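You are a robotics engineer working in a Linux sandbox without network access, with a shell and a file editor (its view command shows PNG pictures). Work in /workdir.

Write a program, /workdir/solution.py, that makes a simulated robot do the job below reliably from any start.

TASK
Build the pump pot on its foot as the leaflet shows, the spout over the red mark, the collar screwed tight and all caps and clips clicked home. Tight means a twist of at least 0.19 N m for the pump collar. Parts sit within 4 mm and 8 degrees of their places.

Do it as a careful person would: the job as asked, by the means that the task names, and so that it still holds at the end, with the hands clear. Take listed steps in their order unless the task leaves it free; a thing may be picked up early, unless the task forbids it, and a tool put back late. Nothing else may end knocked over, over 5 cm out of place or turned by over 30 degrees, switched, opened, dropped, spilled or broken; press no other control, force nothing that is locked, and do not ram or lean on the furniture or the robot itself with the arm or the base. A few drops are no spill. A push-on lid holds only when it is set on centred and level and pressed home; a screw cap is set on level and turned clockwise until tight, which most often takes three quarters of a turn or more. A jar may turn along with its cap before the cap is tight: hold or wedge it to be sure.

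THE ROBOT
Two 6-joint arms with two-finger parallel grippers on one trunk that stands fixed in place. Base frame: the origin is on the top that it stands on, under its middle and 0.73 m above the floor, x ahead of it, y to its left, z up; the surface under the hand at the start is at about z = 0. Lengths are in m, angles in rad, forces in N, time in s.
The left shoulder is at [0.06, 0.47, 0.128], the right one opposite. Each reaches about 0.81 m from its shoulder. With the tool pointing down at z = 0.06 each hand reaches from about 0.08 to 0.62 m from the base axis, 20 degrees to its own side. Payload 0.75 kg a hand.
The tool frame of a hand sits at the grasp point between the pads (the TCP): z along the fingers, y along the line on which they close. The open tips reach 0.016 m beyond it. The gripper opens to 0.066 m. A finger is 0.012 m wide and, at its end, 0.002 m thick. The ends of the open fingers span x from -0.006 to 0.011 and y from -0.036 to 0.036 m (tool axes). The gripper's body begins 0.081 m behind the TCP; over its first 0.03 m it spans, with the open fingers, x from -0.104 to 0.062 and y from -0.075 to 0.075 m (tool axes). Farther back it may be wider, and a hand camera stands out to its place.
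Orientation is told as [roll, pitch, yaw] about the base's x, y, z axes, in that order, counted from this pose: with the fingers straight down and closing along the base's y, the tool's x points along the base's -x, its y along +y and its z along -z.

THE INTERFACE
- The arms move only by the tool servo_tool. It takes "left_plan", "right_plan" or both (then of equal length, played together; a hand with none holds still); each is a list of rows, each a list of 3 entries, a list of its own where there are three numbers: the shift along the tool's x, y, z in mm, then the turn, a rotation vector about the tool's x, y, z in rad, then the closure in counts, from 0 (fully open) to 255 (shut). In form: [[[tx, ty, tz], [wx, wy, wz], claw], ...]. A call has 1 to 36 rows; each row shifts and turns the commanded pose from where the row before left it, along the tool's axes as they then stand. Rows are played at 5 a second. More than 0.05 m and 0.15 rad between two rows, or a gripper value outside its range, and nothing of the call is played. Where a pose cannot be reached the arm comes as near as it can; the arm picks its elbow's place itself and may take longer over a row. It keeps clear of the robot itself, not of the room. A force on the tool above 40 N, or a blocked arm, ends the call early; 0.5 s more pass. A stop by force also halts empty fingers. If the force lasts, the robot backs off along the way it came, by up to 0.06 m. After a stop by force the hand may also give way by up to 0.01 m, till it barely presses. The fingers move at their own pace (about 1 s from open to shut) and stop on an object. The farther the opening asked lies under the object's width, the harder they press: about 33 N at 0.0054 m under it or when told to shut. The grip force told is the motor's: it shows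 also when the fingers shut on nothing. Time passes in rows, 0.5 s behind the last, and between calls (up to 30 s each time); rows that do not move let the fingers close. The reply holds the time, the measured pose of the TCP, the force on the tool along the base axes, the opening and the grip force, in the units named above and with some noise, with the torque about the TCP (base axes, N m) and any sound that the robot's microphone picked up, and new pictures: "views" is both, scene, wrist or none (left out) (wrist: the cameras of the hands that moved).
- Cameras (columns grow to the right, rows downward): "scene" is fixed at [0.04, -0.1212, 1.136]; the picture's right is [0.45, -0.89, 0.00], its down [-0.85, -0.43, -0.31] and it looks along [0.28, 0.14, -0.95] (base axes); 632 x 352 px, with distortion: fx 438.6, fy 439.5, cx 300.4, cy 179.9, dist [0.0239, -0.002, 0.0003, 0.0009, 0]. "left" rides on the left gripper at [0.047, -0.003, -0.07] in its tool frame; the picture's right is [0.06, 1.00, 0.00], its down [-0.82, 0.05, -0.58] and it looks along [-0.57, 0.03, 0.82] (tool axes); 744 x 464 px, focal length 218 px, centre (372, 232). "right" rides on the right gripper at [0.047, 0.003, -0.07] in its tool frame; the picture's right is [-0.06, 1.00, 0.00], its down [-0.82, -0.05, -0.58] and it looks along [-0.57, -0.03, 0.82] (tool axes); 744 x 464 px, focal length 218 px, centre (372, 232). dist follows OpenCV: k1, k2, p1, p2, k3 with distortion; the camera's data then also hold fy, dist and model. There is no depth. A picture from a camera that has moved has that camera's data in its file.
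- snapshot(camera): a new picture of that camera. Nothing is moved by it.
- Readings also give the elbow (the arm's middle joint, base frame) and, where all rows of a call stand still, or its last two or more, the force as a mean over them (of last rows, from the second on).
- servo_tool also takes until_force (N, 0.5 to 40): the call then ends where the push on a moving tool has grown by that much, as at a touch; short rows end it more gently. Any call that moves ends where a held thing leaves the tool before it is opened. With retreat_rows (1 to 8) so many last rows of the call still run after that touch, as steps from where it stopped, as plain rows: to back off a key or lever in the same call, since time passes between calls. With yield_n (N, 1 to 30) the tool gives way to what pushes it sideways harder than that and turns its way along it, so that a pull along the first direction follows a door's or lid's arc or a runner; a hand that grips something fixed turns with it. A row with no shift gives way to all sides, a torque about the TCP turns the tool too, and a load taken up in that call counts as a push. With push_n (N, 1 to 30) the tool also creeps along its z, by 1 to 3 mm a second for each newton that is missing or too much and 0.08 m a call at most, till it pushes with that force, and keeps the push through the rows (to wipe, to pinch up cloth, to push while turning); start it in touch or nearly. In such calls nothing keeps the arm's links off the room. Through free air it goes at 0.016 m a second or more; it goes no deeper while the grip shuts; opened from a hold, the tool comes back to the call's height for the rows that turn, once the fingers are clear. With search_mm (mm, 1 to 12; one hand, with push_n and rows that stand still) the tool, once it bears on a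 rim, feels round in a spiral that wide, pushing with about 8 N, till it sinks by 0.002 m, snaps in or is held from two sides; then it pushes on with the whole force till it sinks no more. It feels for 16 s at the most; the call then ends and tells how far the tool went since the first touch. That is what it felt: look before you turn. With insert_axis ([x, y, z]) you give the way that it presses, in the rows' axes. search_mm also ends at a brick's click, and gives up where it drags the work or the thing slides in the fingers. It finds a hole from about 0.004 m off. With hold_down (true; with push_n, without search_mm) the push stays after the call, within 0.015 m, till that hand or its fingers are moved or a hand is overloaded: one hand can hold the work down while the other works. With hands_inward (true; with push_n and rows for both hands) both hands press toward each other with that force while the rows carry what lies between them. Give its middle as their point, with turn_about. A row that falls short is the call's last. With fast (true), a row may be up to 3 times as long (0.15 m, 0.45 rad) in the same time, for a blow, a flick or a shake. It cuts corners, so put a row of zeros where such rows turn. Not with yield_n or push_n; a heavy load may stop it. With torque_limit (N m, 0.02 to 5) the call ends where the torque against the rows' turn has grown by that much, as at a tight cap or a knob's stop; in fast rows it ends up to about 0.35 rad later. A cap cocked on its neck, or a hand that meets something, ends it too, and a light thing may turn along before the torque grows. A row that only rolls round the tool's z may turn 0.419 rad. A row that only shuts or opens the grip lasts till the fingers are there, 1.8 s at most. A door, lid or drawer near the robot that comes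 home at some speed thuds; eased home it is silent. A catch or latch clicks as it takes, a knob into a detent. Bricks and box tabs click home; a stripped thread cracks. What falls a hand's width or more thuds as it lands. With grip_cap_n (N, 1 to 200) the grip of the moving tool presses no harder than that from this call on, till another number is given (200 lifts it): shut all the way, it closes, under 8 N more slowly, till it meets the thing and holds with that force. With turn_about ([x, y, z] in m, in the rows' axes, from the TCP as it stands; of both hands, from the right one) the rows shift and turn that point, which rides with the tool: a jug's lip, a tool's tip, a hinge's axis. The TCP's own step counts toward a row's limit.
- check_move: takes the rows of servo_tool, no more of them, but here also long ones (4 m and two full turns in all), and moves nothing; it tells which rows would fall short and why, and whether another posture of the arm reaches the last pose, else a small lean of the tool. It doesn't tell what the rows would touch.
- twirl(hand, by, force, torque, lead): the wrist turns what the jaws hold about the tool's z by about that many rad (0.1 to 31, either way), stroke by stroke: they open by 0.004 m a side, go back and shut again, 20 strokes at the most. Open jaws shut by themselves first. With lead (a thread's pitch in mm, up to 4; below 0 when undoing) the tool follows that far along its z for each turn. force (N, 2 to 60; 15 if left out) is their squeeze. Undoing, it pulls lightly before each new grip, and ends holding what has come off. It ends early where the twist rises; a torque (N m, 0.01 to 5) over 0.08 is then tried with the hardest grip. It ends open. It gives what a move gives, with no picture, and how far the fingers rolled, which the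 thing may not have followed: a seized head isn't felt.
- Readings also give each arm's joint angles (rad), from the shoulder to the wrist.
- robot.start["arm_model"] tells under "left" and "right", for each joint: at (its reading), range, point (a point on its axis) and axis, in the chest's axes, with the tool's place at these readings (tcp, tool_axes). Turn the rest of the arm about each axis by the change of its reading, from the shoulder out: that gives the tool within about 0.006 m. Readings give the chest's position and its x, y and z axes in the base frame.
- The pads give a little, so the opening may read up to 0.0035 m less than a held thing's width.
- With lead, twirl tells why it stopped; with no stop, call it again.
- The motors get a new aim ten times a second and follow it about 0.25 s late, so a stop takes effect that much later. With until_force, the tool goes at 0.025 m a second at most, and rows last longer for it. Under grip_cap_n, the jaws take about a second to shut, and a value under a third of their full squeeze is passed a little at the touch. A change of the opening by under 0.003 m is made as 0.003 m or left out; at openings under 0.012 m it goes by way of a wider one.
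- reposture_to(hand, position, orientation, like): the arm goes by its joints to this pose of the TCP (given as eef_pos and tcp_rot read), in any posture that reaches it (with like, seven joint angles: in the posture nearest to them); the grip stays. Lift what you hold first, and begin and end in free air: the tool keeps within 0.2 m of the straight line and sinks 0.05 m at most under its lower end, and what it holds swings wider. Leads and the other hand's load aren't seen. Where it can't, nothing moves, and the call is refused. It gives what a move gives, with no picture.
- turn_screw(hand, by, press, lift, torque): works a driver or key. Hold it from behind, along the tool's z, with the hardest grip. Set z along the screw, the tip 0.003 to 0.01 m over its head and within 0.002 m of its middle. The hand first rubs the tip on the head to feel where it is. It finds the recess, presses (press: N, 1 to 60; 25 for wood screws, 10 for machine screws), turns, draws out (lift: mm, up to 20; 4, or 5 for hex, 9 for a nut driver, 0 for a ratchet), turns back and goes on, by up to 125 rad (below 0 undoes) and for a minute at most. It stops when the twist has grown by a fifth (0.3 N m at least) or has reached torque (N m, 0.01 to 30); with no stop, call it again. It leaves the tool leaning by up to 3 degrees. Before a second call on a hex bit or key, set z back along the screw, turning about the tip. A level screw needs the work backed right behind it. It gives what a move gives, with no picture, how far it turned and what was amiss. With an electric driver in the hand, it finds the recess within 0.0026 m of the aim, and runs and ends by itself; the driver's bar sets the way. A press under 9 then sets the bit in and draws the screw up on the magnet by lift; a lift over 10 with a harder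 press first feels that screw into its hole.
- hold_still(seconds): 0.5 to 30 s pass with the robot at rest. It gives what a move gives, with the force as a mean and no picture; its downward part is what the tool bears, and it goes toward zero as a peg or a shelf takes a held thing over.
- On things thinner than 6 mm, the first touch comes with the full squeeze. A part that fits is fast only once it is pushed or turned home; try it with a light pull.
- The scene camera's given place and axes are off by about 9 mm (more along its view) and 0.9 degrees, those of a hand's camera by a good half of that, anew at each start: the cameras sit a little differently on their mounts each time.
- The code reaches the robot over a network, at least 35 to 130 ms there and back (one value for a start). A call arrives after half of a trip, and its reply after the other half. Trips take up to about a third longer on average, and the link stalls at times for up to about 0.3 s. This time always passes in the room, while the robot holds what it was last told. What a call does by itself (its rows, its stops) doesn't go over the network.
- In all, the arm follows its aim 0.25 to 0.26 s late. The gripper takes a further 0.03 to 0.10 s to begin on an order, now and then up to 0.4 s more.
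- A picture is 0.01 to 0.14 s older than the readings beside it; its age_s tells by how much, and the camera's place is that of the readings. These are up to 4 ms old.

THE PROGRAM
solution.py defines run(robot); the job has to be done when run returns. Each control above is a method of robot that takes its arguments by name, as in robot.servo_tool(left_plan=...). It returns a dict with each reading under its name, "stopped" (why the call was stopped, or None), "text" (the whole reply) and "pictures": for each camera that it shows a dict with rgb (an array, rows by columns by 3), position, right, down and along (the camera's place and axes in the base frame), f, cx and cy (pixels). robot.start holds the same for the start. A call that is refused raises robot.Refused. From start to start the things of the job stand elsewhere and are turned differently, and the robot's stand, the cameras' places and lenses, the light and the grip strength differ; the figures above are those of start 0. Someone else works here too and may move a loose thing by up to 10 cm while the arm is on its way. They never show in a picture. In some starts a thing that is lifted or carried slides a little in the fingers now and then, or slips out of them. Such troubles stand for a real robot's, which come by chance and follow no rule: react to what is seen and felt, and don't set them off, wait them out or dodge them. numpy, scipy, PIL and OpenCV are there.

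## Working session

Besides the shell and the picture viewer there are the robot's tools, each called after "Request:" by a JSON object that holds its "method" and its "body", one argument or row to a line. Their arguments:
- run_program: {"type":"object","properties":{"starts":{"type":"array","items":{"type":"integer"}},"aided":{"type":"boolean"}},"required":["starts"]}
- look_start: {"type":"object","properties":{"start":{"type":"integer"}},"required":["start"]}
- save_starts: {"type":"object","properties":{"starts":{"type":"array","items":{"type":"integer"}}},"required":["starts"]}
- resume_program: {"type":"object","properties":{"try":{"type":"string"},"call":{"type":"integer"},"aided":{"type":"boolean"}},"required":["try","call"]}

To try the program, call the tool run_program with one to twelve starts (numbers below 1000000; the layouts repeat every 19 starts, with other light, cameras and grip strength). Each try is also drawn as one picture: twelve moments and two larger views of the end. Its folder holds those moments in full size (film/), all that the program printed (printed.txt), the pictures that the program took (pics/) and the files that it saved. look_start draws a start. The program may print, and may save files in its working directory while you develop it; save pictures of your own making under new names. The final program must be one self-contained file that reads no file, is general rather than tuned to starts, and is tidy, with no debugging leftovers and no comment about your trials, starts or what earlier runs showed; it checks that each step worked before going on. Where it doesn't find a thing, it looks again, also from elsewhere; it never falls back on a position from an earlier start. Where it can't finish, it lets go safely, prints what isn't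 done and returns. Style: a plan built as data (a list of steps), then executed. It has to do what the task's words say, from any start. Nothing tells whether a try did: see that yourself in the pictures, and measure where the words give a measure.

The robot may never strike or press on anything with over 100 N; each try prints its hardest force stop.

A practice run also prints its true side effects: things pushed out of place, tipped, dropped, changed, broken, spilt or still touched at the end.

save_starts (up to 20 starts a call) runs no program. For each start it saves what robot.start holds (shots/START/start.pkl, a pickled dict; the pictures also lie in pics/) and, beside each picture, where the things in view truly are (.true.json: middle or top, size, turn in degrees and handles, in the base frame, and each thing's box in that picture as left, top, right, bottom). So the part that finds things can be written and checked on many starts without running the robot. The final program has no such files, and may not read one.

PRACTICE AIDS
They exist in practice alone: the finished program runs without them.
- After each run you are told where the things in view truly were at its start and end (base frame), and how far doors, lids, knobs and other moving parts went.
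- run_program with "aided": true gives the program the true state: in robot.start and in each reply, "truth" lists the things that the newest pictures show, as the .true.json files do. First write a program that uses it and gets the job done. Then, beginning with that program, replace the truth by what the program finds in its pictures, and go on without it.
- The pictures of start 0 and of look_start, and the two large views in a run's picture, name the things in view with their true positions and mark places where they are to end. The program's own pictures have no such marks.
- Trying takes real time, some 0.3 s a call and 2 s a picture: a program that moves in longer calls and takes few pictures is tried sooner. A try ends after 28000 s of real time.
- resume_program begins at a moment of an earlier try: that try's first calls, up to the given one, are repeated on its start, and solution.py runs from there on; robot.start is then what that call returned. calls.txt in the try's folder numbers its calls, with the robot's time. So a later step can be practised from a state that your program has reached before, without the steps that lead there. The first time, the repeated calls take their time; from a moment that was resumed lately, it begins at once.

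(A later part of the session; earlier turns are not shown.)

View /workdir/v/s0.png

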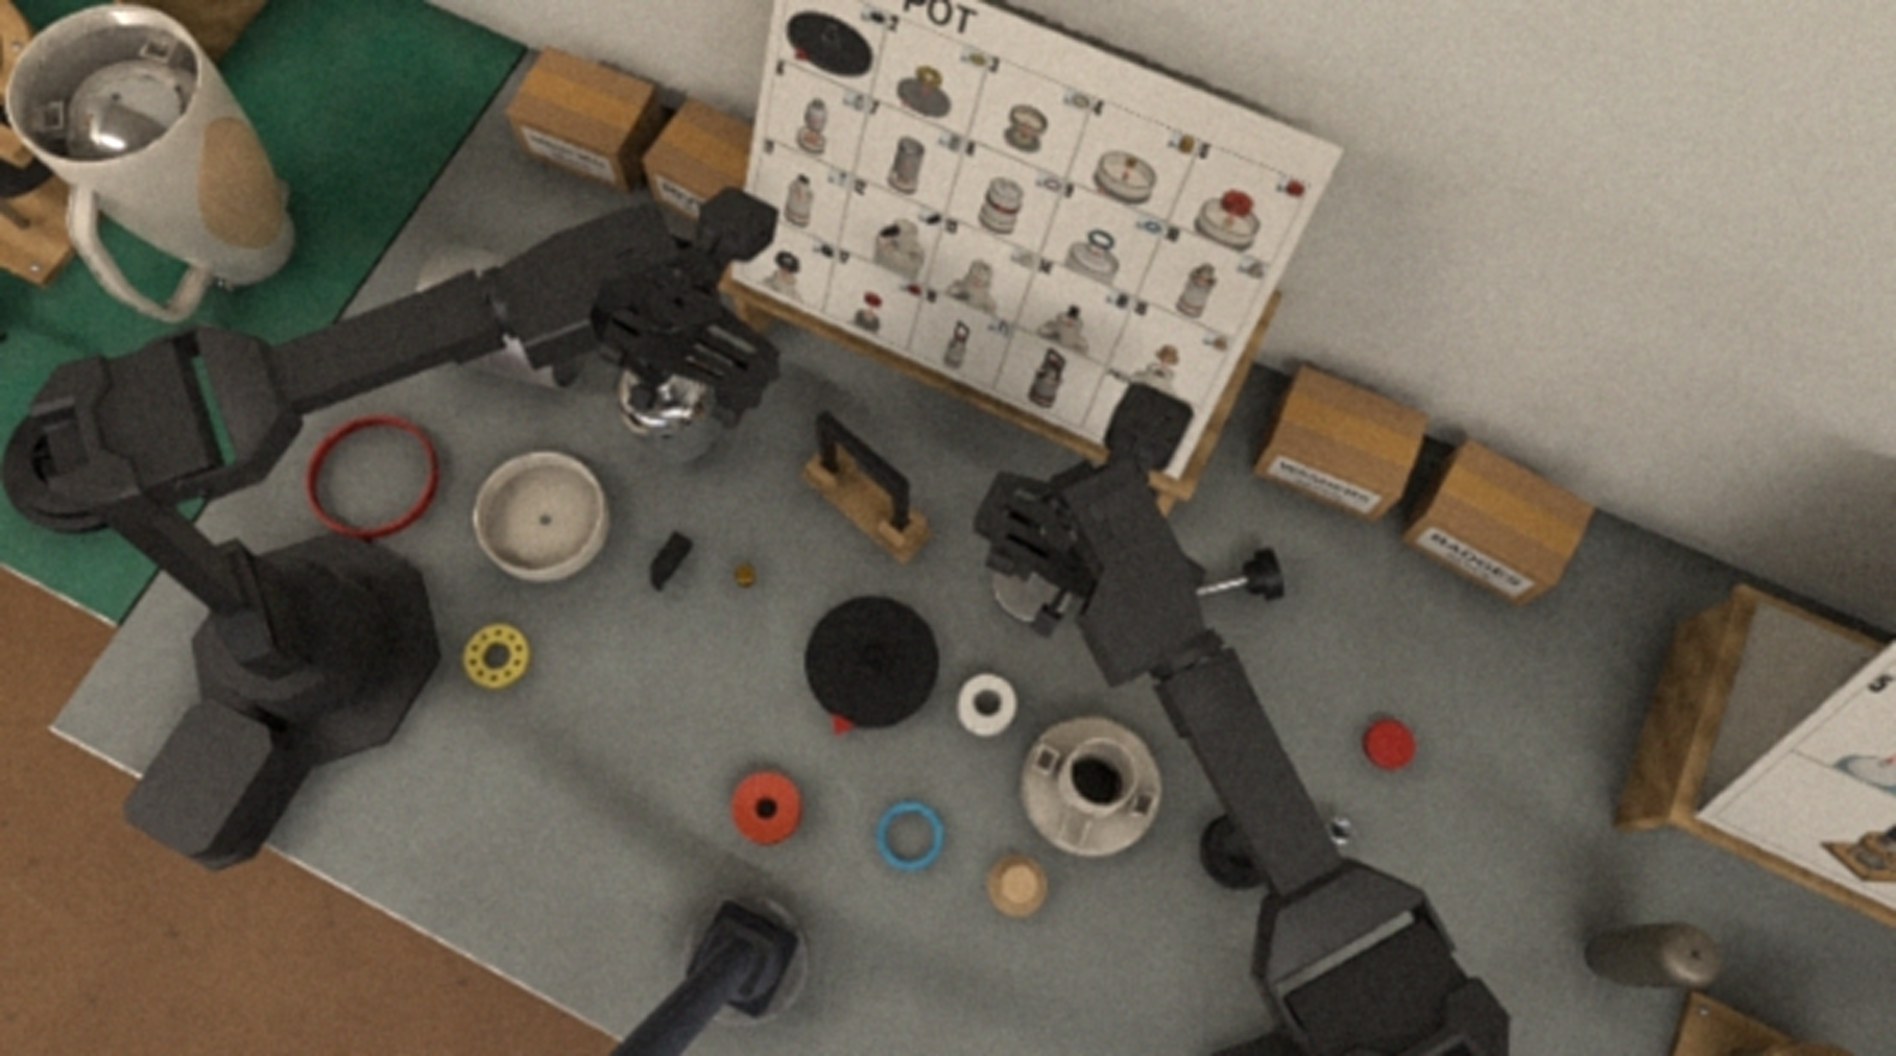

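View /workdir/v/s1.png

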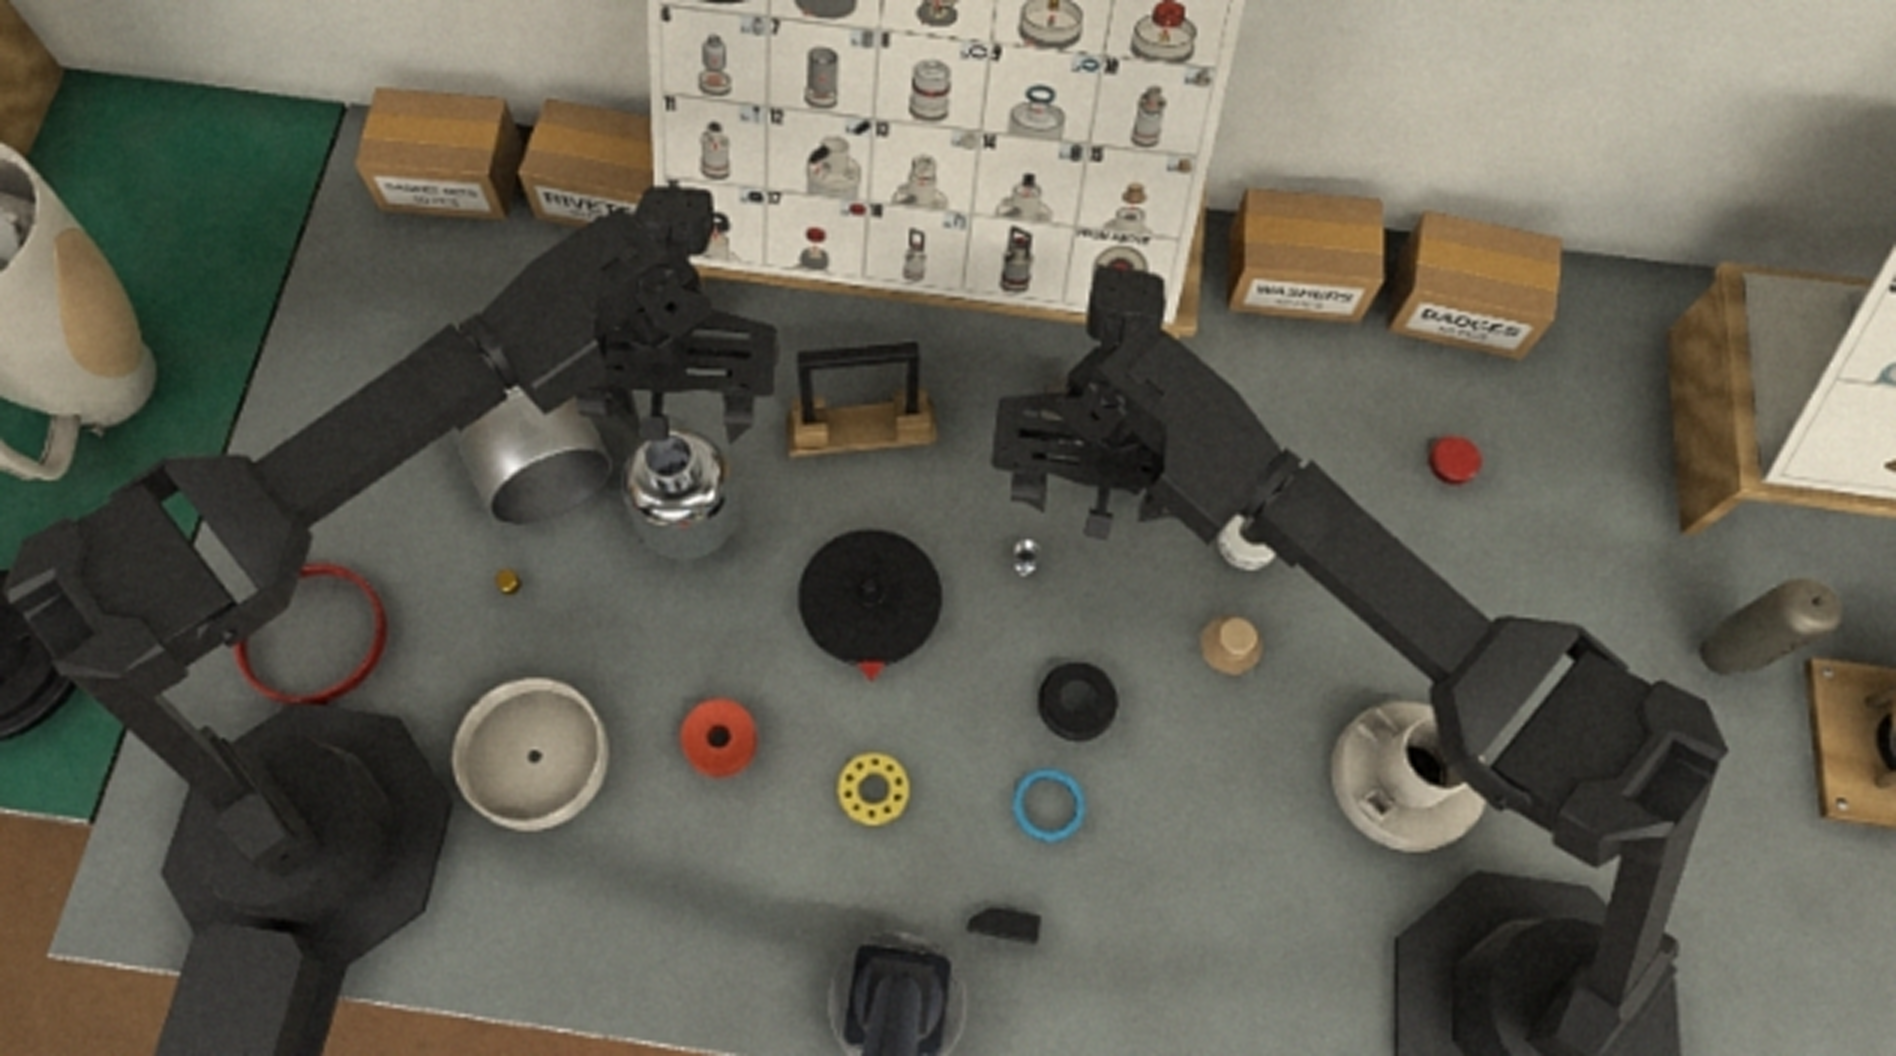

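```bash
cd /workdir; sed -n '126,330p' v/all.txt | cut -c1-100; cat shots/0/pics/000_right.true.json | head -c 600
```

```text
    3 [0.321, -0.063, 0.004] [0.056, 0.056, 0.008] 169.0 0 [0.0, 0.008] 
    4 [0.525, -0.314, 0.004] [0.056, 0.056, 0.008] -39.0 0 [0.0, 0.008] 
    5 [0.149, 0.064, 0.004] [0.056, 0.056, 0.008] -104.0 0 [0.0, 0.008] 
    6 [0.32, -0.086, 0.004] [0.056, 0.056, 0.008] -144.0 0 [0.0, 0.008] 
    7 [0.132, -0.281, 0.004] [0.056, 0.056, 0.008] -40.0 0 [0.0, 0.008] 
    8 [0.128, 0.01, 0.004] [0.056, 0.056, 0.008] -81.0 0 [0.0, 0.008] 
    9 [0.128, 0.042, 0.004] [0.056, 0.056, 0.008] 121.0 0 [0.0, 0.008] 
    10 [0.125, -0.341, 0.004] [0.056, 0.056, 0.008] 124.0 0 [0.0, 0.008] 
    11 [0.359, -0.155, 0.004] [0.056, 0.056, 0.008] 81.0 0 [0.0, 0.008] 
    12 [0.334, -0.104, 0.004] [0.056, 0.056, 0.008] 91.0 0 [0.0, 0.008] 
    13 [0.315, -0.426, 0.004] [0.056, 0.056, 0.008] 29.0 0 [0.0, 0.008] 
    14 [0.134, -0.018, 0.004] [0.056, 0.056, 0.008] -55.0 0 [0.0, 0.008] 
    15 [0.134, -0.049, 0.004] [0.056, 0.056, 0.008] 46.0 0 [0.0, 0.008] 
    16 [0.142, -0.024, 0.004] [0.056, 0.056, 0.008] -125.0 0 [0.0, 0.008] 
    17 [0.175, -0.17, 0.004] [0.056, 0.056, 0.008] 40.0 0 [0.0, 0.008] 
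    18 [0.137, -0.07, 0.004] [0.056, 0.056, 0.008] -117.0 0 [0.0, 0.008] 
riser tube 19
    0 [0.458, -0.214, 0.015] [0.047, 0.047, 0.134] 38.0 81 [-0.02, 0.049] 
    1 [0.48, -0.088, 0.017] [0.047, 0.047, 0.134] -19.0 83 [-0.019, 0.052] 
    2 [0.177, -0.102, 0.015] [0.047, 0.047, 0.134] -110.0 81 [-0.02, 0.049] 
    3 [0.462, -0.164, 0.015] [0.047, 0.047, 0.134] 148.0 81 [-0.02, 0.049] 
    4 [0.52, -0.195, 0.015] [0.047, 0.047, 0.134] 101.0 81 [-0.02, 0.049] 
    5 [0.118, -0.217, 0.015] [0.047, 0.047, 0.134] 143.0 81 [-0.02, 0.049] 
    6 [0.133, -0.226, 0.015] [0.047, 0.047, 0.134] 138.0 81 [-0.02, 0.049] 
    7 [0.38, -0.143, 0.015] [0.047, 0.047, 0.134] -170.0 81 [-0.02, 0.049] 
    8 [0.472, -0.215, 0.014] [0.047, 0.047, 0.134] 108.0 81 [-0.029, 0.057] 
    9 [0.348, 0.244, 0.014] [0.047, 0.047, 0.134] -108.0 81 [-0.024, 0.052] 
    10 [0.146, -0.058, 0.017] [0.047, 0.047, 0.134] 59.0 84 [-0.017, 0.052] 
    11 [0.21, -0.168, 0.015] [0.047, 0.047, 0.134] 73.0 81 [-0.02, 0.049] 
    12 [0.344, -0.023, 0.014] [0.047, 0.047, 0.134] -79.0 81 [-0.024, 0.052] 
    13 [0.412, -0.297, 0.015] [0.047, 0.047, 0.134] 22.0 81 [-0.02, 0.049] 
    14 [0.489, -0.055, 0.014] [0.047, 0.047, 0.134] 111.0 81 [-0.024, 0.052] 
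    15 [0.388, 0.09, 0.015] [0.047, 0.047, 0.134] 75.0 81 [-0.02, 0.049] 
    16 [0.54, -0.203, 0.015] [0.047, 0.047, 0.134] -73.0 81 [-0.02, 0.049] 
    17 [0.507, -0.206, 0.015] [0.047, 0.047, 0.134] -107.0 81 [-0.02, 0.049] 
    18 [0.216, -0.231, 0.015] [0.047, 0.047, 0.134] -56.0 81 [-0.02, 0.049] 
pump bellows 19
    0 [0.277, -0.085, 0.014] [0.049, 0.049, 0.028] 172.0 0 [0.0, 0.028] 
    1 [0.413, -0.241, 0.014] [0.049, 0.049, 0.028] 139.0 0 [0.0, 0.028] 
    2 [0.302, -0.107, 0.014] [0.049, 0.049, 0.028] 80.0 0 [0.0, 0.028] 
    3 [0.403, -0.247, 0.014] [0.049, 0.049, 0.028] -74.0 0 [0.0, 0.028] 
    4 [0.365, -0.227, 0.014] [0.049, 0.049, 0.028] -162.0 0 [0.0, 0.028] 
    5 [0.236, -0.371, 0.014] [0.049, 0.049, 0.028] 59.0 0 [0.0, 0.028] 
    6 [0.52, -0.215, 0.014] [0.049, 0.049, 0.028] -57.0 0 [0.0, 0.028] 
    7 [0.355, -0.21, 0.014] [0.049, 0.049, 0.028] 141.0 0 [0.0, 0.028] 
    8 [0.587, -0.343, 0.014] [0.049, 0.049, 0.028] -119.0 0 [0.0, 0.028] 
    9 [0.076, -0.316, 0.014] [0.049, 0.049, 0.028] 170.0 0 [0.0, 0.028] 
    10 [0.458, -0.393, 0.014] [0.049, 0.049, 0.028] 107.0 0 [0.0, 0.028] 
    11 [0.235, -0.451, 0.014] [0.049, 0.049, 0.028] -56.0 0 [0.0, 0.028] 
    12 [0.08, -0.28, 0.014] [0.049, 0.049, 0.028] 173.0 0 [0.0, 0.028] 
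    13 [0.1, -0.178, 0.014] [0.049, 0.049, 0.028] 174.0 0 [0.0, 0.028] 
    14 [0.318, -0.418, 0.014] [0.049, 0.049, 0.028] 86.0 0 [0.0, 0.028] 
    15 [0.22, -0.391, 0.014] [0.049, 0.049, 0.028] 96.0 0 [0.0, 0.028] 
    16 [0.295, -0.42, 0.014] [0.049, 0.049, 0.028] 60.0 0 [0.0, 0.028] 
    17 [0.538, -0.293, 0.014] [0.049, 0.049, 0.028] -62.0 0 [0.0, 0.028] 
    18 [0.215, -0.409, 0.014] [0.049, 0.049, 0.028] -85.0 0 [0.0, 0.028] 
pump spring 19
    0 [0.312, -0.395, 0.014] [0.022, 0.022, 0.027] -89.0 0 [0.0, 0.027] 
    1 [0.368, -0.056, 0.014] [0.022, 0.022, 0.027] 47.0 0 [0.0, 0.027] 
    2 [0.474, -0.144, 0.014] [0.022, 0.022, 0.027] -83.0 0 [0.0, 0.027] 
    3 [0.162, -0.235, 0.014] [0.022, 0.022, 0.027] 26.0 0 [0.0, 0.027] 
    4 [0.278, -0.293, 0.014] [0.022, 0.022, 0.027] -44.0 0 [0.0, 0.027] 
    5 [0.319, -0.3, 0.014] [0.022, 0.022, 0.027] 126.0 0 [0.0, 0.027] 
    6 [0.313, -0.276, 0.014] [0.022, 0.022, 0.027] 145.0 0 [0.0, 0.027] 
    7 [0.482, -0.183, 0.014] [0.022, 0.022, 0.027] -43.0 0 [0.0, 0.027] 
    8 [0.548, -0.482, 0.014] [0.022, 0.022, 0.027] 163.0 0 [0.0, 0.027] 
    9 [0.313, -0.324, 0.014] [0.022, 0.022, 0.027] 42.0 0 [0.0, 0.027] 
    10 [0.518, -0.29, 0.014] [0.022, 0.022, 0.027] 5.0 0 [0.0, 0.027] 
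    11 [0.371, -0.273, 0.014] [0.022, 0.022, 0.027] -42.0 0 [0.0, 0.027] 
    12 [0.182, -0.038, 0.014] [0.022, 0.022, 0.027] 1.0 0 [0.0, 0.027] 
    13 [0.176, -0.229, 0.014] [0.022, 0.022, 0.027] -39.0 0 [0.0, 0.027] 
    14 [0.324, -0.362, 0.014] [0.022, 0.022, 0.027] -156.0 0 [0.0, 0.027] 
    15 [0.295, -0.367, 0.014] [0.022, 0.022, 0.027] -126.0 0 [0.0, 0.027] 
    16 [0.18, -0.274, 0.014] [0.022, 0.022, 0.027] -109.0 0 [0.0, 0.027] 
    17 [0.395, -0.197, 0.014] [0.022, 0.022, 0.027] 63.0 0 [0.0, 0.027] 
    18 [0.407, -0.419, 0.014] [0.022, 0.022, 0.027] 135.0 0 [0.0, 0.027] 
push plate 19
    0 [0.153, -0.173, 0.014] [0.049, 0.049, 0.028] -179.0 0 [0.0, 0.028] 
    1 [0.32, -0.232, 0.014] [0.049, 0.049, 0.028] -126.0 0 [0.0, 0.028] 
    2 [0.25, -0.431, 0.014] [0.049, 0.049, 0.028] 167.0 0 [0.0, 0.028] 
    3 [0.24, -0.314, 0.014] [0.049, 0.049, 0.028] 94.0 0 [0.0, 0.028] 
    4 [0.421, -0.412, 0.014] [0.049, 0.049, 0.028] -93.0 0 [0.0, 0.028] 
    5 [0.132, -0.088, 0.014] [0.049, 0.049, 0.028] -39.0 0 [0.0, 0.028] 
    6 [0.32, -0.176, 0.014] [0.049, 0.049, 0.028] -129.0 0 [0.0, 0.028] 
    7 [0.449, -0.062, 0.014] [0.049, 0.049, 0.028] -29.0 0 [0.0, 0.028] 
    8 [0.208, -0.077, 0.014] [0.049, 0.049, 0.028] -45.0 0 [0.0, 0.028] 
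    9 [0.444, -0.149, 0.014] [0.049, 0.049, 0.028] 101.0 0 [0.0, 0.028] 
    10 [0.363, -0.113, 0.014] [0.049, 0.049, 0.028] -113.0 0 [0.0, 0.028] 
    11 [0.57, -0.47, 0.014] [0.049, 0.049, 0.028] 83.0 0 [0.0, 0.028] 
    12 [0.53, -0.207, 0.014] [0.049, 0.049, 0.028] 37.0 0 [0.0, 0.028] 
    13 [0.399, -0.551, 0.014] [0.049, 0.049, 0.028] 69.0 0 [0.0, 0.028] 
    14 [0.561, -0.209, 0.014] [0.049, 0.049, 0.028] 11.0 0 [0.0, 0.028] 
    15 [0.205, -0.303, 0.014] [0.049, 0.049, 0.028] 54.0 0 [0.0, 0.028] 
    16 [0.509, -0.315, 0.014] [0.049, 0.049, 0.028] 46.0 0 [0.0, 0.028] 
    17 [0.148, -0.046, 0.014] [0.049, 0.049, 0.028] 90.0 0 [0.0, 0.028] 
    18 [0.52, -0.403, 0.014] [0.049, 0.049, 0.028] -147.0 0 [0.0, 0.028] 
pivot cap 19
    0 [0.288, 0.161, 0.008] [0.018, 0.018, 0.016] 64.0 0 [0.0, 0.016] 
    1 [0.287, 0.368, 0.008] [0.018, 0.018, 0.016] -79.0 0 [0.0, 0.016] 
    2 [0.342, -0.186, 0.008] [0.018, 0.018, 0.016] -104.0 0 [0.0, 0.016] 
    3 [0.299, 0.157, 0.008] [0.018, 0.018, 0.016] 128.0 0 [0.0, 0.016] 
    4 [0.302, 0.303, 0.008] [0.018, 0.018, 0.016] 48.0 0 [0.0, 0.016] 
    5 [0.362, -0.088, 0.008] [0.018, 0.018, 0.016] -172.0 0 [0.0, 0.016] 
    6 [0.186, 0.24, 0.008] [0.018, 0.018, 0.016] 52.0 0 [0.0, 0.016] 
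    7 [0.092, 0.181, 0.008] [0.018, 0.018, 0.016] -143.0 0 [0.0, 0.016] 
    8 [0.243, 0.008, 0.008] [0.018, 0.018, 0.016] 139.0 0 [0.0, 0.016] 
    9 [0.115, 0.286, 0.008] [0.018, 0.018, 0.016] -34.0 0 [0.0, 0.016] 
    10 [0.145, 0.293, 0.008] [0.018, 0.018, 0.016] -84.0 0 [0.0, 0.016] 
    11 [0.416, 0.104, 0.008] [0.018, 0.018, 0.016] 78.0 0 [0.0, 0.016] 
    12 [0.136, 0.058, 0.008] [0.018, 0.018, 0.016] -149.0 0 [0.0, 0.016] 
    13 [0.194, 0.221, 0.008] [0.018, 0.018, 0.016] 39.0 0 [0.0, 0.016] 
    14 [0.214, 0.093, 0.008] [0.018, 0.018, 0.016] 38.0 0 [0.0, 0.016] 
    15 [0.366, -0.146, 0.008] [0.018, 0.018, 0.016] -11.0 0 [0.0, 0.016] 
    16 [0.297, 0.373, 0.008] [0.018, 0.018, 0.016] 11.0 0 [0.0, 0.016] 
    17 [0.207, 0.389, 0.008] [0.018, 0.018, 0.016] -11.0 0 [0.0, 0.016] 
    18 [0.323, -0.202, 0.008] [0.018, 0.018, 0.016] -106.0 0 [0.0, 0.016] 
steel jacket 19
    0 [0.4, 0.467, 0.054] [0.108, 0.108, 0.13] -97.0 90 [0.0, 0.108] 
    1 [0.409, 0.377, 0.054] [0.108, 0.108, 0.13] 125.0 90 [0.0, 0.108] 
    2 [0.457, 0.411, 0.054] [0.108, 0.108, 0.13] 66.0 90 [0.0, 0.108] 
    3 [0.436, 0.397, 0.054] [0.108, 0.108, 0.13] -110.0 90 [0.0, 0.108] 
    4 [0.46, 0.48, 0.054] [0.108, 0.108, 0.13] -97.0 90 [0.0, 0.108] 
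    5 [0.506, 0.464, 0.054] [0.108, 0.108, 0.13] 4.0 90 [0.0, 0.108] 
    6 [0.481, 0.478, 0.054] [0.108, 0.108, 0.13] -42.0 90 [0.0, 0.108] 
    7 [0.488, 0.577, 0.054] [0.108, 0.108, 0.13] -104.0 90 [0.0, 0.108] 
    8 [0.442, 0.367, 0.054] [0.108, 0.108, 0.13] -170.0 90 [0.0, 0.108] 
    9 [0.443, 0.516, 0.054] [0.108, 0.108, 0.13] 88.0 90 [0.0, 0.108] 
    10 [0.456, 0.386, 0.054] [0.108, 0.108, 0.13] -97.0 90 [0.0, 0.108] 
    11 [0.547, 0.275, 0.054] [0.108, 0.108, 0.13] 173.0 90 [0.0, 0.108] 
    12 [0.461, 0.478, 0.054] [0.108, 0.108, 0.13] 83.0 90 [0.0, 0.108] 
    13 [0.543, 0.416, 0.054] [0.108, 0.108, 0.13] 23.0 90 [0.0, 0.108] 
    14 [0.505, 0.469, 0.054] [0.108, 0.108, 0.13] 156.0 90 [0.0, 0.108] 
    15 [0.463, 0.348, 0.054] [0.108, 0.108, 0.13] -108.0 90 [0.0, 0.108] 
    16 [0.505, 0.508, 0.054] [0.108, 0.108, 0.13] 65.0 90 [0.0, 0.108] 
    17 [0.47, 0.482, 0.054] [0.108, 0.108, 0.13] 172.0 90 [0.0, 0.108] 
    18 [0.451, 0.393, 0.054] [0.108, 0.108, 0.13] -122.0 90 [0.0, 0.108] 
pot shoulder 19
    0 [0.255, -0.194, 0.041] [0.117, 0.117, 0.082] -88.0 0 [0.0, 0.082] 
    1 [0.229, -0.375, 0.041] [0.117, 0.117, 0.082] 137.0 0 [0.0, 0.082] 
    2 [0.24, -0.255, 0.041] [0.117, 0.117, 0.082] 169.0 0 [0.0, 0.082] 
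    3 [0.262, -0.201, 0.041] [0.117, 0.117, 0.082] -95.0 0 [0.0, 0.082] 
    4 [0.301, -0.105, 0.041] [0.117, 0.117, 0.082] -94.0 0 [0.0, 0.082] 
    5 [0.242, -0.197, 0.041] [0.117, 0.117, 0.082] -89.0 0 [0.0, 0.082] 
    6 [0.449, -0.46, 0.041] [0.117, 0.117, 0.082] -140.0 0 [0.0, 0.082] 
    7 [0.178, -0.037, 0.041] [0.117, 0.117, 0.082] -160.0 0 [0.0, 0.082] 
    8 [0.126, -0.256, 0.041] [0.117, 0.117, 0.082] -3.0 0 [0.0, 0.082] 
    9 [0.254, -0.187, 0.041] [0.117, 0.117, 0.082] -105.0 0 [0.0, 0.082] 
    10 [0.3, -0.245, 0.041] [0.117, 0.117, 0.082] -101.0 0 [0.0, 0.082] 
    11 [0.21, -0.288, 0.041] [0.117, 0.117, 0.082] -4.0 0 [0.0, 0.082] 
    12 [0.3, -0.23, 0.041] [0.117, 0.117, 0.082] -165.0 0 [0.0, 0.082] 
    13 [0.287, -0.28, 0.041] [0.117, 0.117, 0.082] -95.0 0 [0.0, 0.082] 
    14 [0.136, -0.186, 0.041] [0.117, 0.117, 0.082] 1.0 0 [0.0, 0.082] 
    15 [0.331, -0.262, 0.041] [0.117, 0.117, 0.082] -94.0 0 [0.0, 0.082] 
    16 [0.227, -0.18, 0.041] [0.117, 0.117, 0.082] 86.0 0 [0.0, 0.082] 
    17 [0.311, -0.407, 0.041] [0.117, 0.117, 0.082] -80.0 0 [0.0, 0.082] 
    18 [0.082, -0.279, 0.041] [0.117, 0.117, 0.082] 66.0 0 [0.0, 0.082] 
pouring spout 19
    0 [0.269, 0.231, 0.007] [0.014, 0.054, 0.02] -138.0 90 [0.0, 0.014] 
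    1 [0.07, -0.072, 0.007] [0.014, 0.054, 0.02] 136.0 90 [0.0, 0.014] 
    2 [0.075, -0.252, 0.007] [0.014, 0.054, 0.02] -42.0 90 [0.0, 0.014] 
    3 [0.349, -0.326, 0.007] [0.014, 0.054, 0.02] -180.0 90 [0.0, 0.014] 
    4 [0.36, 0.225, 0.007] [0.014, 0.054, 0.02] 112.0 90 [0.0, 0.014] 
    5 [0.553, -0.21, 0.007] [0.014, 0.054, 0.02] -149.0 90 [0.0, 0.014] 
    6 [0.217, -0.216, 0.007] [0.014, 0.054, 0.02] 78.0 90 [0.0, 0.014] 
    7 [0.186, 0.082, 0.007] [0.014, 0.054, 0.02] -79.0 90 [0.0, 0.014] 
    8 [0.261, -0.406, 0.007] [0.014, 0.054, 0.02] -144.0 90 [0.0, 0.014] 
    9 [0.097, -0.208, 0.007] [0.014, 0.054, 0.02] 77.0 90 [0.0, 0.014] 
    10 [0.239, 0.13, 0.007] [0.014, 0.054, 0.02] -47.0 90 [0.0, 0.014] 
    11 [0.43, -0.385, 0.007] [0.014, 0.054, 0.02] -174.0 90 [0.0, 0.014] 
    12 [0.202, 0.135, 0.007] [0.014, 0.054, 0.02] 88.0 90 [0.0, 0.014] 
    13 [0.19, -0.44, 0.007] [0.014, 0.054, 0.02] -119.0 90 [0.0, 0.014] 
    14 [0.418, -0.063, 0.01] [0.014, 0.054, 0.02] -87.0 0 [0.0, 0.02] 
    15 [0.13, -0.361, 0.007] [0.014, 0.054, 0.02] -16.0 90 [0.0, 0.014] 
    16 [0.404, -0.22, 0.007] [0.014, 0.054, 0.02] -132.0 90 [0.0, 0.014] 
    17 [0.442, 0.179, 0.007] [0.014, 0.054, 0.02] -160.0 90 [0.0, 0.014] 
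    18 [0.366, -0.285, 0.007] [0.014, 0.054, 0.02] -38.0 90 [0.0, 0.014] 
pump collar 19
    0 [0.262, -0.328, 0.011] [0.065, 0.065, 0.022] -74.0 0 [0.0, 0.022] 
    1 [0.253, -0.111, 0.011] [0.065, 0.065, 0.022] -91.0 0 [0.0, 0.022] 
    2 [0.372, -0.344, 0.011] [0.065, 0.065, 0.022] 158.0 0 [0.0, 0.022] 
    3 [0.542, -0.311, 0.011] [0.065, 0.065, 0.022] 34.0 0 [0.0, 0.022] 
    4 [0.22, -0.223, 0.011] [0.065, 0.065, 0.022] -78.0 0 [0.0, 0.022] 
    5 [0.4, -0.472, 0.011] [0.065, 0.065, 0.022] -65.0 0 [0.0, 0.022] 
    6 [0.494, -0.318, 0.011] [0.065, 0.065, 0.022] 153.0 0 [0.0, 0.022] 
    7 [0.317, -0.337, 0.011] [0.065, 0.065, 0.022] 75.0 0 [0.0, 0.022] 
    8 [0.306, -0.289, 0.011] [0.065, 0.065, 0.022] 57.0 0 [0.0, 0.022] 
    9 [0.409, -0.265, 0.011] [0.065, 0.065, 0.022] -156.0 0 [0.0, 0.022] 
    10 [0.145, -0.192, 0.011] [0.065, 0.065, 0.022] 92.0 0 [0.0, 0.022] 
    11 [0.447, -0.29, 0.011] [0.065, 0.065, 0.022] -82.0 0 [0.0, 0.022] 
    12 [0.431, -0.244, 0.011] [0.065, 0.065, 0.022] -98.0 0 [0.0, 0.022] 
    13 [0.493, -0.534, 0.011] [0.065, 0.065, 0.022] 82.0 0 [0.0, 0.022] 
    14 [0.396, -0.195, 0.011] [0.065, 0.065, 0.022] -78.0 0 [0.0, 0.022] 
    15 [0.485, -0.267, 0.011] [0.065, 0.065, 0.022] 0.0 0 [0.0, 0.022] 
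    16 [0.42, -0.423, 0.011] [0.065, 0.065, 0.022] 132.0 0 [0.0, 0.022] 
    17 [0.06, -0.33, 0.011] [0.065, 0.065, 0.022] -161.0 0 [0.0, 0.022] 
    18 [0.285, -0.522, 0.011] [0.065, 0.065, 0.022] -70.0 0 [0.0, 0.022] 
{"time_s": 0.0, "things": [{"name": "turntable foot", "centre": [0.263, 0.023, 0.016], "size": [0.12, 0.132, 0.032], "yaw": -89.0, "tilt": 0, "foot_top_z": [0.0, 0.032], "box": [439, 0, 569, 97]}, {"name": "ball ring", "centre": [0.125, 0.324, 0.004], "size": [0.056, 0.056, 0.008], "yaw": 134.0, "tilt": 0, "foot_top_z": [0.0, 0.008]}, {"name": "bottom pan", "centre": [0.254, 0.353, 0.014], "size": [0.117, 0.117, 0.028], "yaw": -90.0, "tilt": 0, "foot_top_z": [0.0, 0.028]}, {"name": "liner seat", "centre": [0.114, 0.044, 0.012], "size": [0.058, 0.058, 0.023], "yaw": -155.0, "tilt": 0, "foot_top
```

```bash
cd /workdir; cat > base.py <<'EOF'
import numpy as np, cv2, pickle, time
from scipy.spatial.transform import Rotation as Rot
R0=np.diag([-1.,1,-1])
def rpy2R(r): return Rot.from_euler('xyz',r).as_matrix()@R0
def R2rpy(R): return Rot.from_matrix(R@R0).as_euler('xyz')
def rv(v): return Rot.from_rotvec(v).as_matrix()
def lg(R): return Rot.from_matrix(R).as_rotvec()
def ray(c,u,v):
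    x=(u-c['cx'])/c['f']; y=(v-c['cy'])/c.get('fy',c['f'])
    if 'dist' in c:
        x,y=cv2.undistortPoints(np.array([[[x,y]]],float),np.eye(3),np.array(c['dist']))[0,0]
    d=np.array(c['right'])*x+np.array(c['down'])*y+np.array(c['along'])
    return np.array(c['position']),d/np.linalg.norm(d)
def onz(c,u,v,z):
    o,d=ray(c,u,v); return o+d*(z-o[2])/d[2]
def tri(rays):
    A=np.zeros((3,3));b=np.zeros(3)
    for o,d in rays:
        P=np.eye(3)-np.outer(d,d);A+=P;b+=P@o
    return np.linalg.solve(A,b)
EOF
python3 -c "
from base import *
for s,pts in ((0,[(730,275),(1175,480)]),(1,[(665,255),(1172,322)])):
    d=pickle.load(open(f'shots/{s}/start.pkl','rb'))['pictures']
    for u,v in pts: print(onz(d['scene'],u/3,v/3,0.03))
d=pickle.load(open(f'shots/0/start.pkl','rb'))['pictures']
print(tri([ray(d['scene'],1175/3,480/3),ray(d['right'],352,279)]))
print(tri([ray(d['scene'],1280/3,262/3),ray(d['right'],350,424)]))
print(tri([ray(d['scene'],730/3,275/3),ray(d['left'],418,302)]))
print(onz(d['scene'],1340/3,150/3,0.3),onz(d['scene'],1340/3,150/3,0.35))
"

```

```text
[0.52764013 0.30483347 0.03      ]
[ 0.52550507 -0.15230778  0.03      ]
[0.62351622 0.3064466  0.03      ]
[ 0.62033658 -0.15242972  0.03      ]
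[ 0.48129842 -0.15073278  0.12977852]
[ 0.64182355 -0.15657721  0.22547903]
[0.47530001 0.26344914 0.14992918]
[ 0.70030829 -0.15141816  0.3       ] [ 0.66081617 -0.14961085  0.35      ]
```

```bash
cd /workdir; cat > ex0.py <<'EOF'
class Arm:
    def __init__(s,robot,h):
        s.r=robot;s.h=h;s.take(robot.start);s.cp=s.p.copy();s.cR=s.R.copy();s.claw=0
    def take(s,d):
        s.d=d;s.p=np.array(d[s.h+'_eef_pos']);s.R=rpy2R(d[s.h+'_tcp_rot']);s.q=np.array(d[s.h+'_joint angles'])
    def go(s,p,R=None,claw=None,step=0.03,**kw):
        R=s.cR if R is None else R;p=np.array(p,float)
        if claw is not None:s.claw=claw
        w=lg(s.cR.T@R);n=int(max(1,np.ceil(np.linalg.norm(p-s.cp)/step),np.ceil(np.linalg.norm(w)/0.12)))
        rows=[];Rc=s.cR
        for i in range(n):
            rows.append([list(Rc.T@(p-s.cp)/n*1000),list(w/n),s.claw]);Rc=Rc@rv(w/n)
        d=s.r.servo_tool(**{s.h+'_plan':rows},**kw);s.take(d);s.cp=p;s.cR=R
        print(s.h,'cmd',p.round(4),'err',((s.p-p)*1000).round(1),np.degrees(lg(s.R@R.T)).round(2),'F',d[s.h+'_force'],d['stopped'],d['clock'])
        return d
def run(robot):
    import os,sys
    print(os.getcwd(),os.listdir('.'),os.path.exists('/workdir/base.py'),sys.version,os.cpu_count())
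    L=Arm(robot,'left');A=Arm(robot,'right')
    d=L.go([0.3,0.45,0.3]);print(d['text'])
    for i in range(3): A.go(A.cp)
    R=rpy2R([0,-0.52,0])
    A.go([0.40,-0.05,0.28],R)
    for i in range(2): A.go(A.cp)
    for p in ([0.45,0.0,0.25],[0.45,0.12,0.25],[0.5,0.12,0.35],[0.5,0.0,0.35]):
        d=A.go(p,R,views='wrist')
    print(d['text'])
    print(robot.check_move(right_plan=[[[0,0,-500],[0,0,0],0]])['text'])
    robot.snapshot(camera='scene')
EOF
cat base.py ex0.py > solution.py
```

```text
(no output)
```

Request:
{"method": "run_program", "body": {
  "starts": [1],
  "aided": true
}}

```text
start 1: the program ran to its end; ended at 12 s after 13 calls; force stops 0; side effects: none; picture: runs/003_start1/film.png
truly, at the start (base frame, m): turntable foot middle [0.312, 0.067, 0.016], turned -81.0 degrees; ball ring middle [0.159, 0.042, 0.004], turned 76.0 degrees; bottom pan middle [0.146, 0.313, 0.014], turned 157.0 degrees; liner seat middle [0.18, 0.169, 0.012], turned -67.0 degrees; wide glass liner middle [0.363, 0.23, 0.067], turned 179.0 degrees; trim band middle [0.22, 0.516, 0.008], turned 157.0 degrees; neck seal middle [0.166, -0.097, 0.004], turned -69.0 degrees; riser tube middle [0.48, -0.088, 0.017], turned -19.0 degrees; pump bellows middle [0.413, -0.241, 0.014], turned 139.0 degrees; pump spring middle [0.368, -0.056, 0.014], turned 47.0 degrees; push plate middle [0.32, -0.232, 0.014], turned -126.0 degrees; pivot cap middle [0.287, 0.368, 0.008], turned -79.0 degrees; steel jacket middle [0.409, 0.377, 0.054], turned 125.0 degrees; pot shoulder middle [0.229, -0.375, 0.041], turned 137.0 degrees; pouring spout middle [0.07, -0.072, 0.007], turned 136.0 degrees; pump collar middle [0.253, -0.111, 0.011], turned -91.0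 degrees
truly, at the end (base frame, m): turntable foot middle [0.312, 0.067, 0.016], turned -81.0 degrees; ball ring middle [0.159, 0.042, 0.004], turned 76.0 degrees; bottom pan middle [0.146, 0.313, 0.014], turned 157.0 degrees; liner seat middle [0.18, 0.169, 0.012], turned -67.0 degrees; wide glass liner middle [0.363, 0.23, 0.067], turned 179.0 degrees; trim band middle [0.22, 0.516, 0.008], turned 157.0 degrees; neck seal middle [0.166, -0.097, 0.004], turned -69.0 degrees; riser tube middle [0.48, -0.088, 0.017], turned -19.0 degrees; pump bellows middle [0.413, -0.241, 0.014], turned 139.0 degrees; pump spring middle [0.368, -0.056, 0.014], turned 47.0 degrees; push plate middle [0.32, -0.232, 0.014], turned -126.0 degrees; pivot cap middle [0.287, 0.368, 0.008], turned -79.0 degrees; steel jacket middle [0.409, 0.377, 0.054], turned 125.0 degrees; pot shoulder middle [0.229, -0.375, 0.041], turned 137.0 degrees; pouring spout middle [0.07, -0.072, 0.007], turned 136.0 degrees; pump collar middle [0.253, -0.111, 0.011], turned -91.0 degrees
0.0659
left_gripper_force: 0.0
left_joint angles: [0.087, -0.349, 0.0, 1.714, 0.003, 1.799, 0.084]
left_elbow: [0.0129, 0.474, 0.4299]
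right_eef_pos: [0.3404, -0.0963, 0.2093]
right_tcp_rot: [-0.01, 0.009, 0.002]
right_force: [0.4, -0.2, 0.6]
right_ft_torque: [0.02, 0.01, -0.02]
right_width: 0.0659
right_gripper_force: 0.1
right_joint angles: [0.927, 0.398, 0.0, 1.082, 0.002, 1.676, 0.923]
right_elbow: [0.163, -0.3329, 0.382]
left joints allow a turn about the tool's z of: [3.142, -2.967]
chest position: [0.0001, 0.0002, 0.128]
chest axes: [[1.0, 0.0, 0.0], [0.0, 1.0, 0.0], [0.0, 0.0, 1.0]]
right cmd [ 0.3404 -0.0962  0.2093] err [ 0.  -0.1  0. ] [0. 0. 0.] F [0.5, -0.1, -0.4] None 3.1
right cmd [ 0.3404 -0.0962  0.2093] err [ 0.  -0.1  0. ] [0. 0. 0.] F [-0.1, -1.1, -0.2] None 3.9
right cmd [ 0.3404 -0.0962  0.2093] err [ 0.  -0.1  0. ] [0. 0. 0.] F [-0.1, -0.6, 0.0] None 4.7
right cmd [ 0.4  -0.05  0.28] err [-2.6 -3.7  3. ] [-0.    0.4   0.17] F [-4.7, -7.5, -4.0] None 6.2
right cmd [ 0.4  -0.05  0.28] err [-1.6 -3.2  4. ] [0.2  0.17 0.23] F [-4.8, -7.6, -3.9] None 7.0
right cmd [ 0.4  -0.05  0.28] err [-1.5 -3.   4. ] [0.2  0.11 0.23] F [-3.5, -7.6, -4.2] None 7.7
right cmd [0.45 0.   0.25] err [-25.5 -23.   18.6] [0.35 0.   0.37] F [-1.5, -2.7, -1.5] None 8.8
right cmd [0.45 0.12 0.25] err [ -25.  -142.6   18.2] [ 0.45 -0.11  0.37] F [-1.0, -1.8, 0.7] None 9.6
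right cmd [0.5  0.12 0.35] err [ -75.3 -143.2  -81.1] [ 0.35 -0.11  0.31] F [-1.1, -1.1, -0.3] None 10.3
right cmd [0.5  0.   0.35] err [ -71.3 -136.6  -96.9] [-0.95  0.97  0.04] F [4.1, 5.9, 3.4] None 11.9
clock: 11.9
left_eef_pos: [0.301, 0.4498, 0.2949]
left_tcp_rot: [-0.004, 0.014, 0.002]
left_force: [2.2, -0.2, -1.2]
left_ft_torque: [0.02, -0.09, 0.01]
left_width: 0.0659
left_gripper_force: 0.0
left_joint angles: [0.08, -0.353, 0.0, 1.707, 0.005, 1.803, 0.082]
left_elbow: [0.012, 0.474, 0.4299]
right_eef_pos: [0.4287, -0.1366, 0.2531]
right_tcp_rot: [-0.019, -0.503, 0.01]
right_force: [4.1, 5.9, 3.4]
right_ft_torque: [-0.05, 0.08, -0.04]
right_width: 0.0659
right_gripper_force: 0.2
right_joint angles: [0.89, 0.257, 0.0, 1.23, -0.403, 1.353, 0.911]
right_elbow: [0.144, -0.366, 0.403]
right joints allow a turn about the tool's z of: [2.094, -3.84]
chest position: [0.0001, 0.0002, 0.128]
chest axes: [[1.0, 0.0, 0.0], [0.0, 1.0, 0.0], [0.0, 0.0, 1.0]]
right hand would fall short: row 1 (row 1: the arm is stretched; short by 0.298 m and 0.0 rad; no clear posture reaches the last pose from here)
```

```bash
cd /workdir; ls runs/003_start1 runs/003_start1/*/; head -c 900 runs/003_start1/printed.txt; cat runs/003_start1/calls.txt
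```

```text
runs/003_start1:
calls.txt
film
film.png
pics
printed.txt
solution.py

runs/003_start1/film/:
00_0s.png
01_0s.png
02_6s.png
03_6s.png
04_6s.png
05_12s.png
06_12s.png
07_12s.png
08_12s.png
09_12s.png
10_12s.png
11_12s.png

runs/003_start1/pics/:
000_left.json
000_left.png
000_right.json
000_right.png
000_scene.json
000_scene.png
009_right.json
009_right.png
010_right.json
010_right.png
011_right.json
011_right.png
012_right.json
012_right.png
015_scene.json
015_scene.png
/workdir/runs/003_start1 ['.link', 'solution.py', 'printed.txt', 'pics'] True 3.13.15 (main, Aug  5 2026, 12:25:43) [GCC 15.3.0] 2
left cmd [0.3  0.45 0.3 ] err [ 1.6 -1.5 -7.7] [-0.51  0.8  -0.11] F [1.2, -1.0, -2.4] None 2.4
clock: 2.4
left_eef_pos: [0.3016, 0.4485, 0.2923]
left_tcp_rot: [-0.002, 0.021, -0.002]
left_force: [1.2, -1.0, -2.4]
left_ft_torque: [-0.01, -0.11, 0.01]
left_width: 0.0659
left_gripper_force: 0.0
left_joint angles: [0.087, -0.349, 0.0, 1.714, 0.003, 1.799, 0.084]
left_elbow: [0.0129, 0.474, 0.4299]
right_eef_pos: [0.3404, -0.0963, 0.2093]
right_tcp_rot: [-0.01, 0.009, 0.002]
right_force: [0.4, -0.2, 0.6]
right_ft_torque: [0.02, 0.01, -0.02]
right_width: 0.0659
right_gripper_force: 0.1
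right_joint angles: [0.927, 0.398, 0.0, 1.082, 0.002, 1.676, 0.923]
right_elbow: [0.163, -0.3329, 0.382]
left joints allow a turn about the tool's z of: [3.142, -2.967]
chest positi1 2.4 s servo_tool
2 3.1 s servo_tool
3 3.9 s servo_tool
4 4.7 s servo_tool
5 6.2 s servo_tool
6 7.0 s servo_tool
7 7.7 s servo_tool
8 8.8 s servo_tool
9 9.6 s servo_tool
10 10.3 s servo_tool
11 11.9 s servo_tool
12 12.0 s check_move
13 12.0 s snapshot
```

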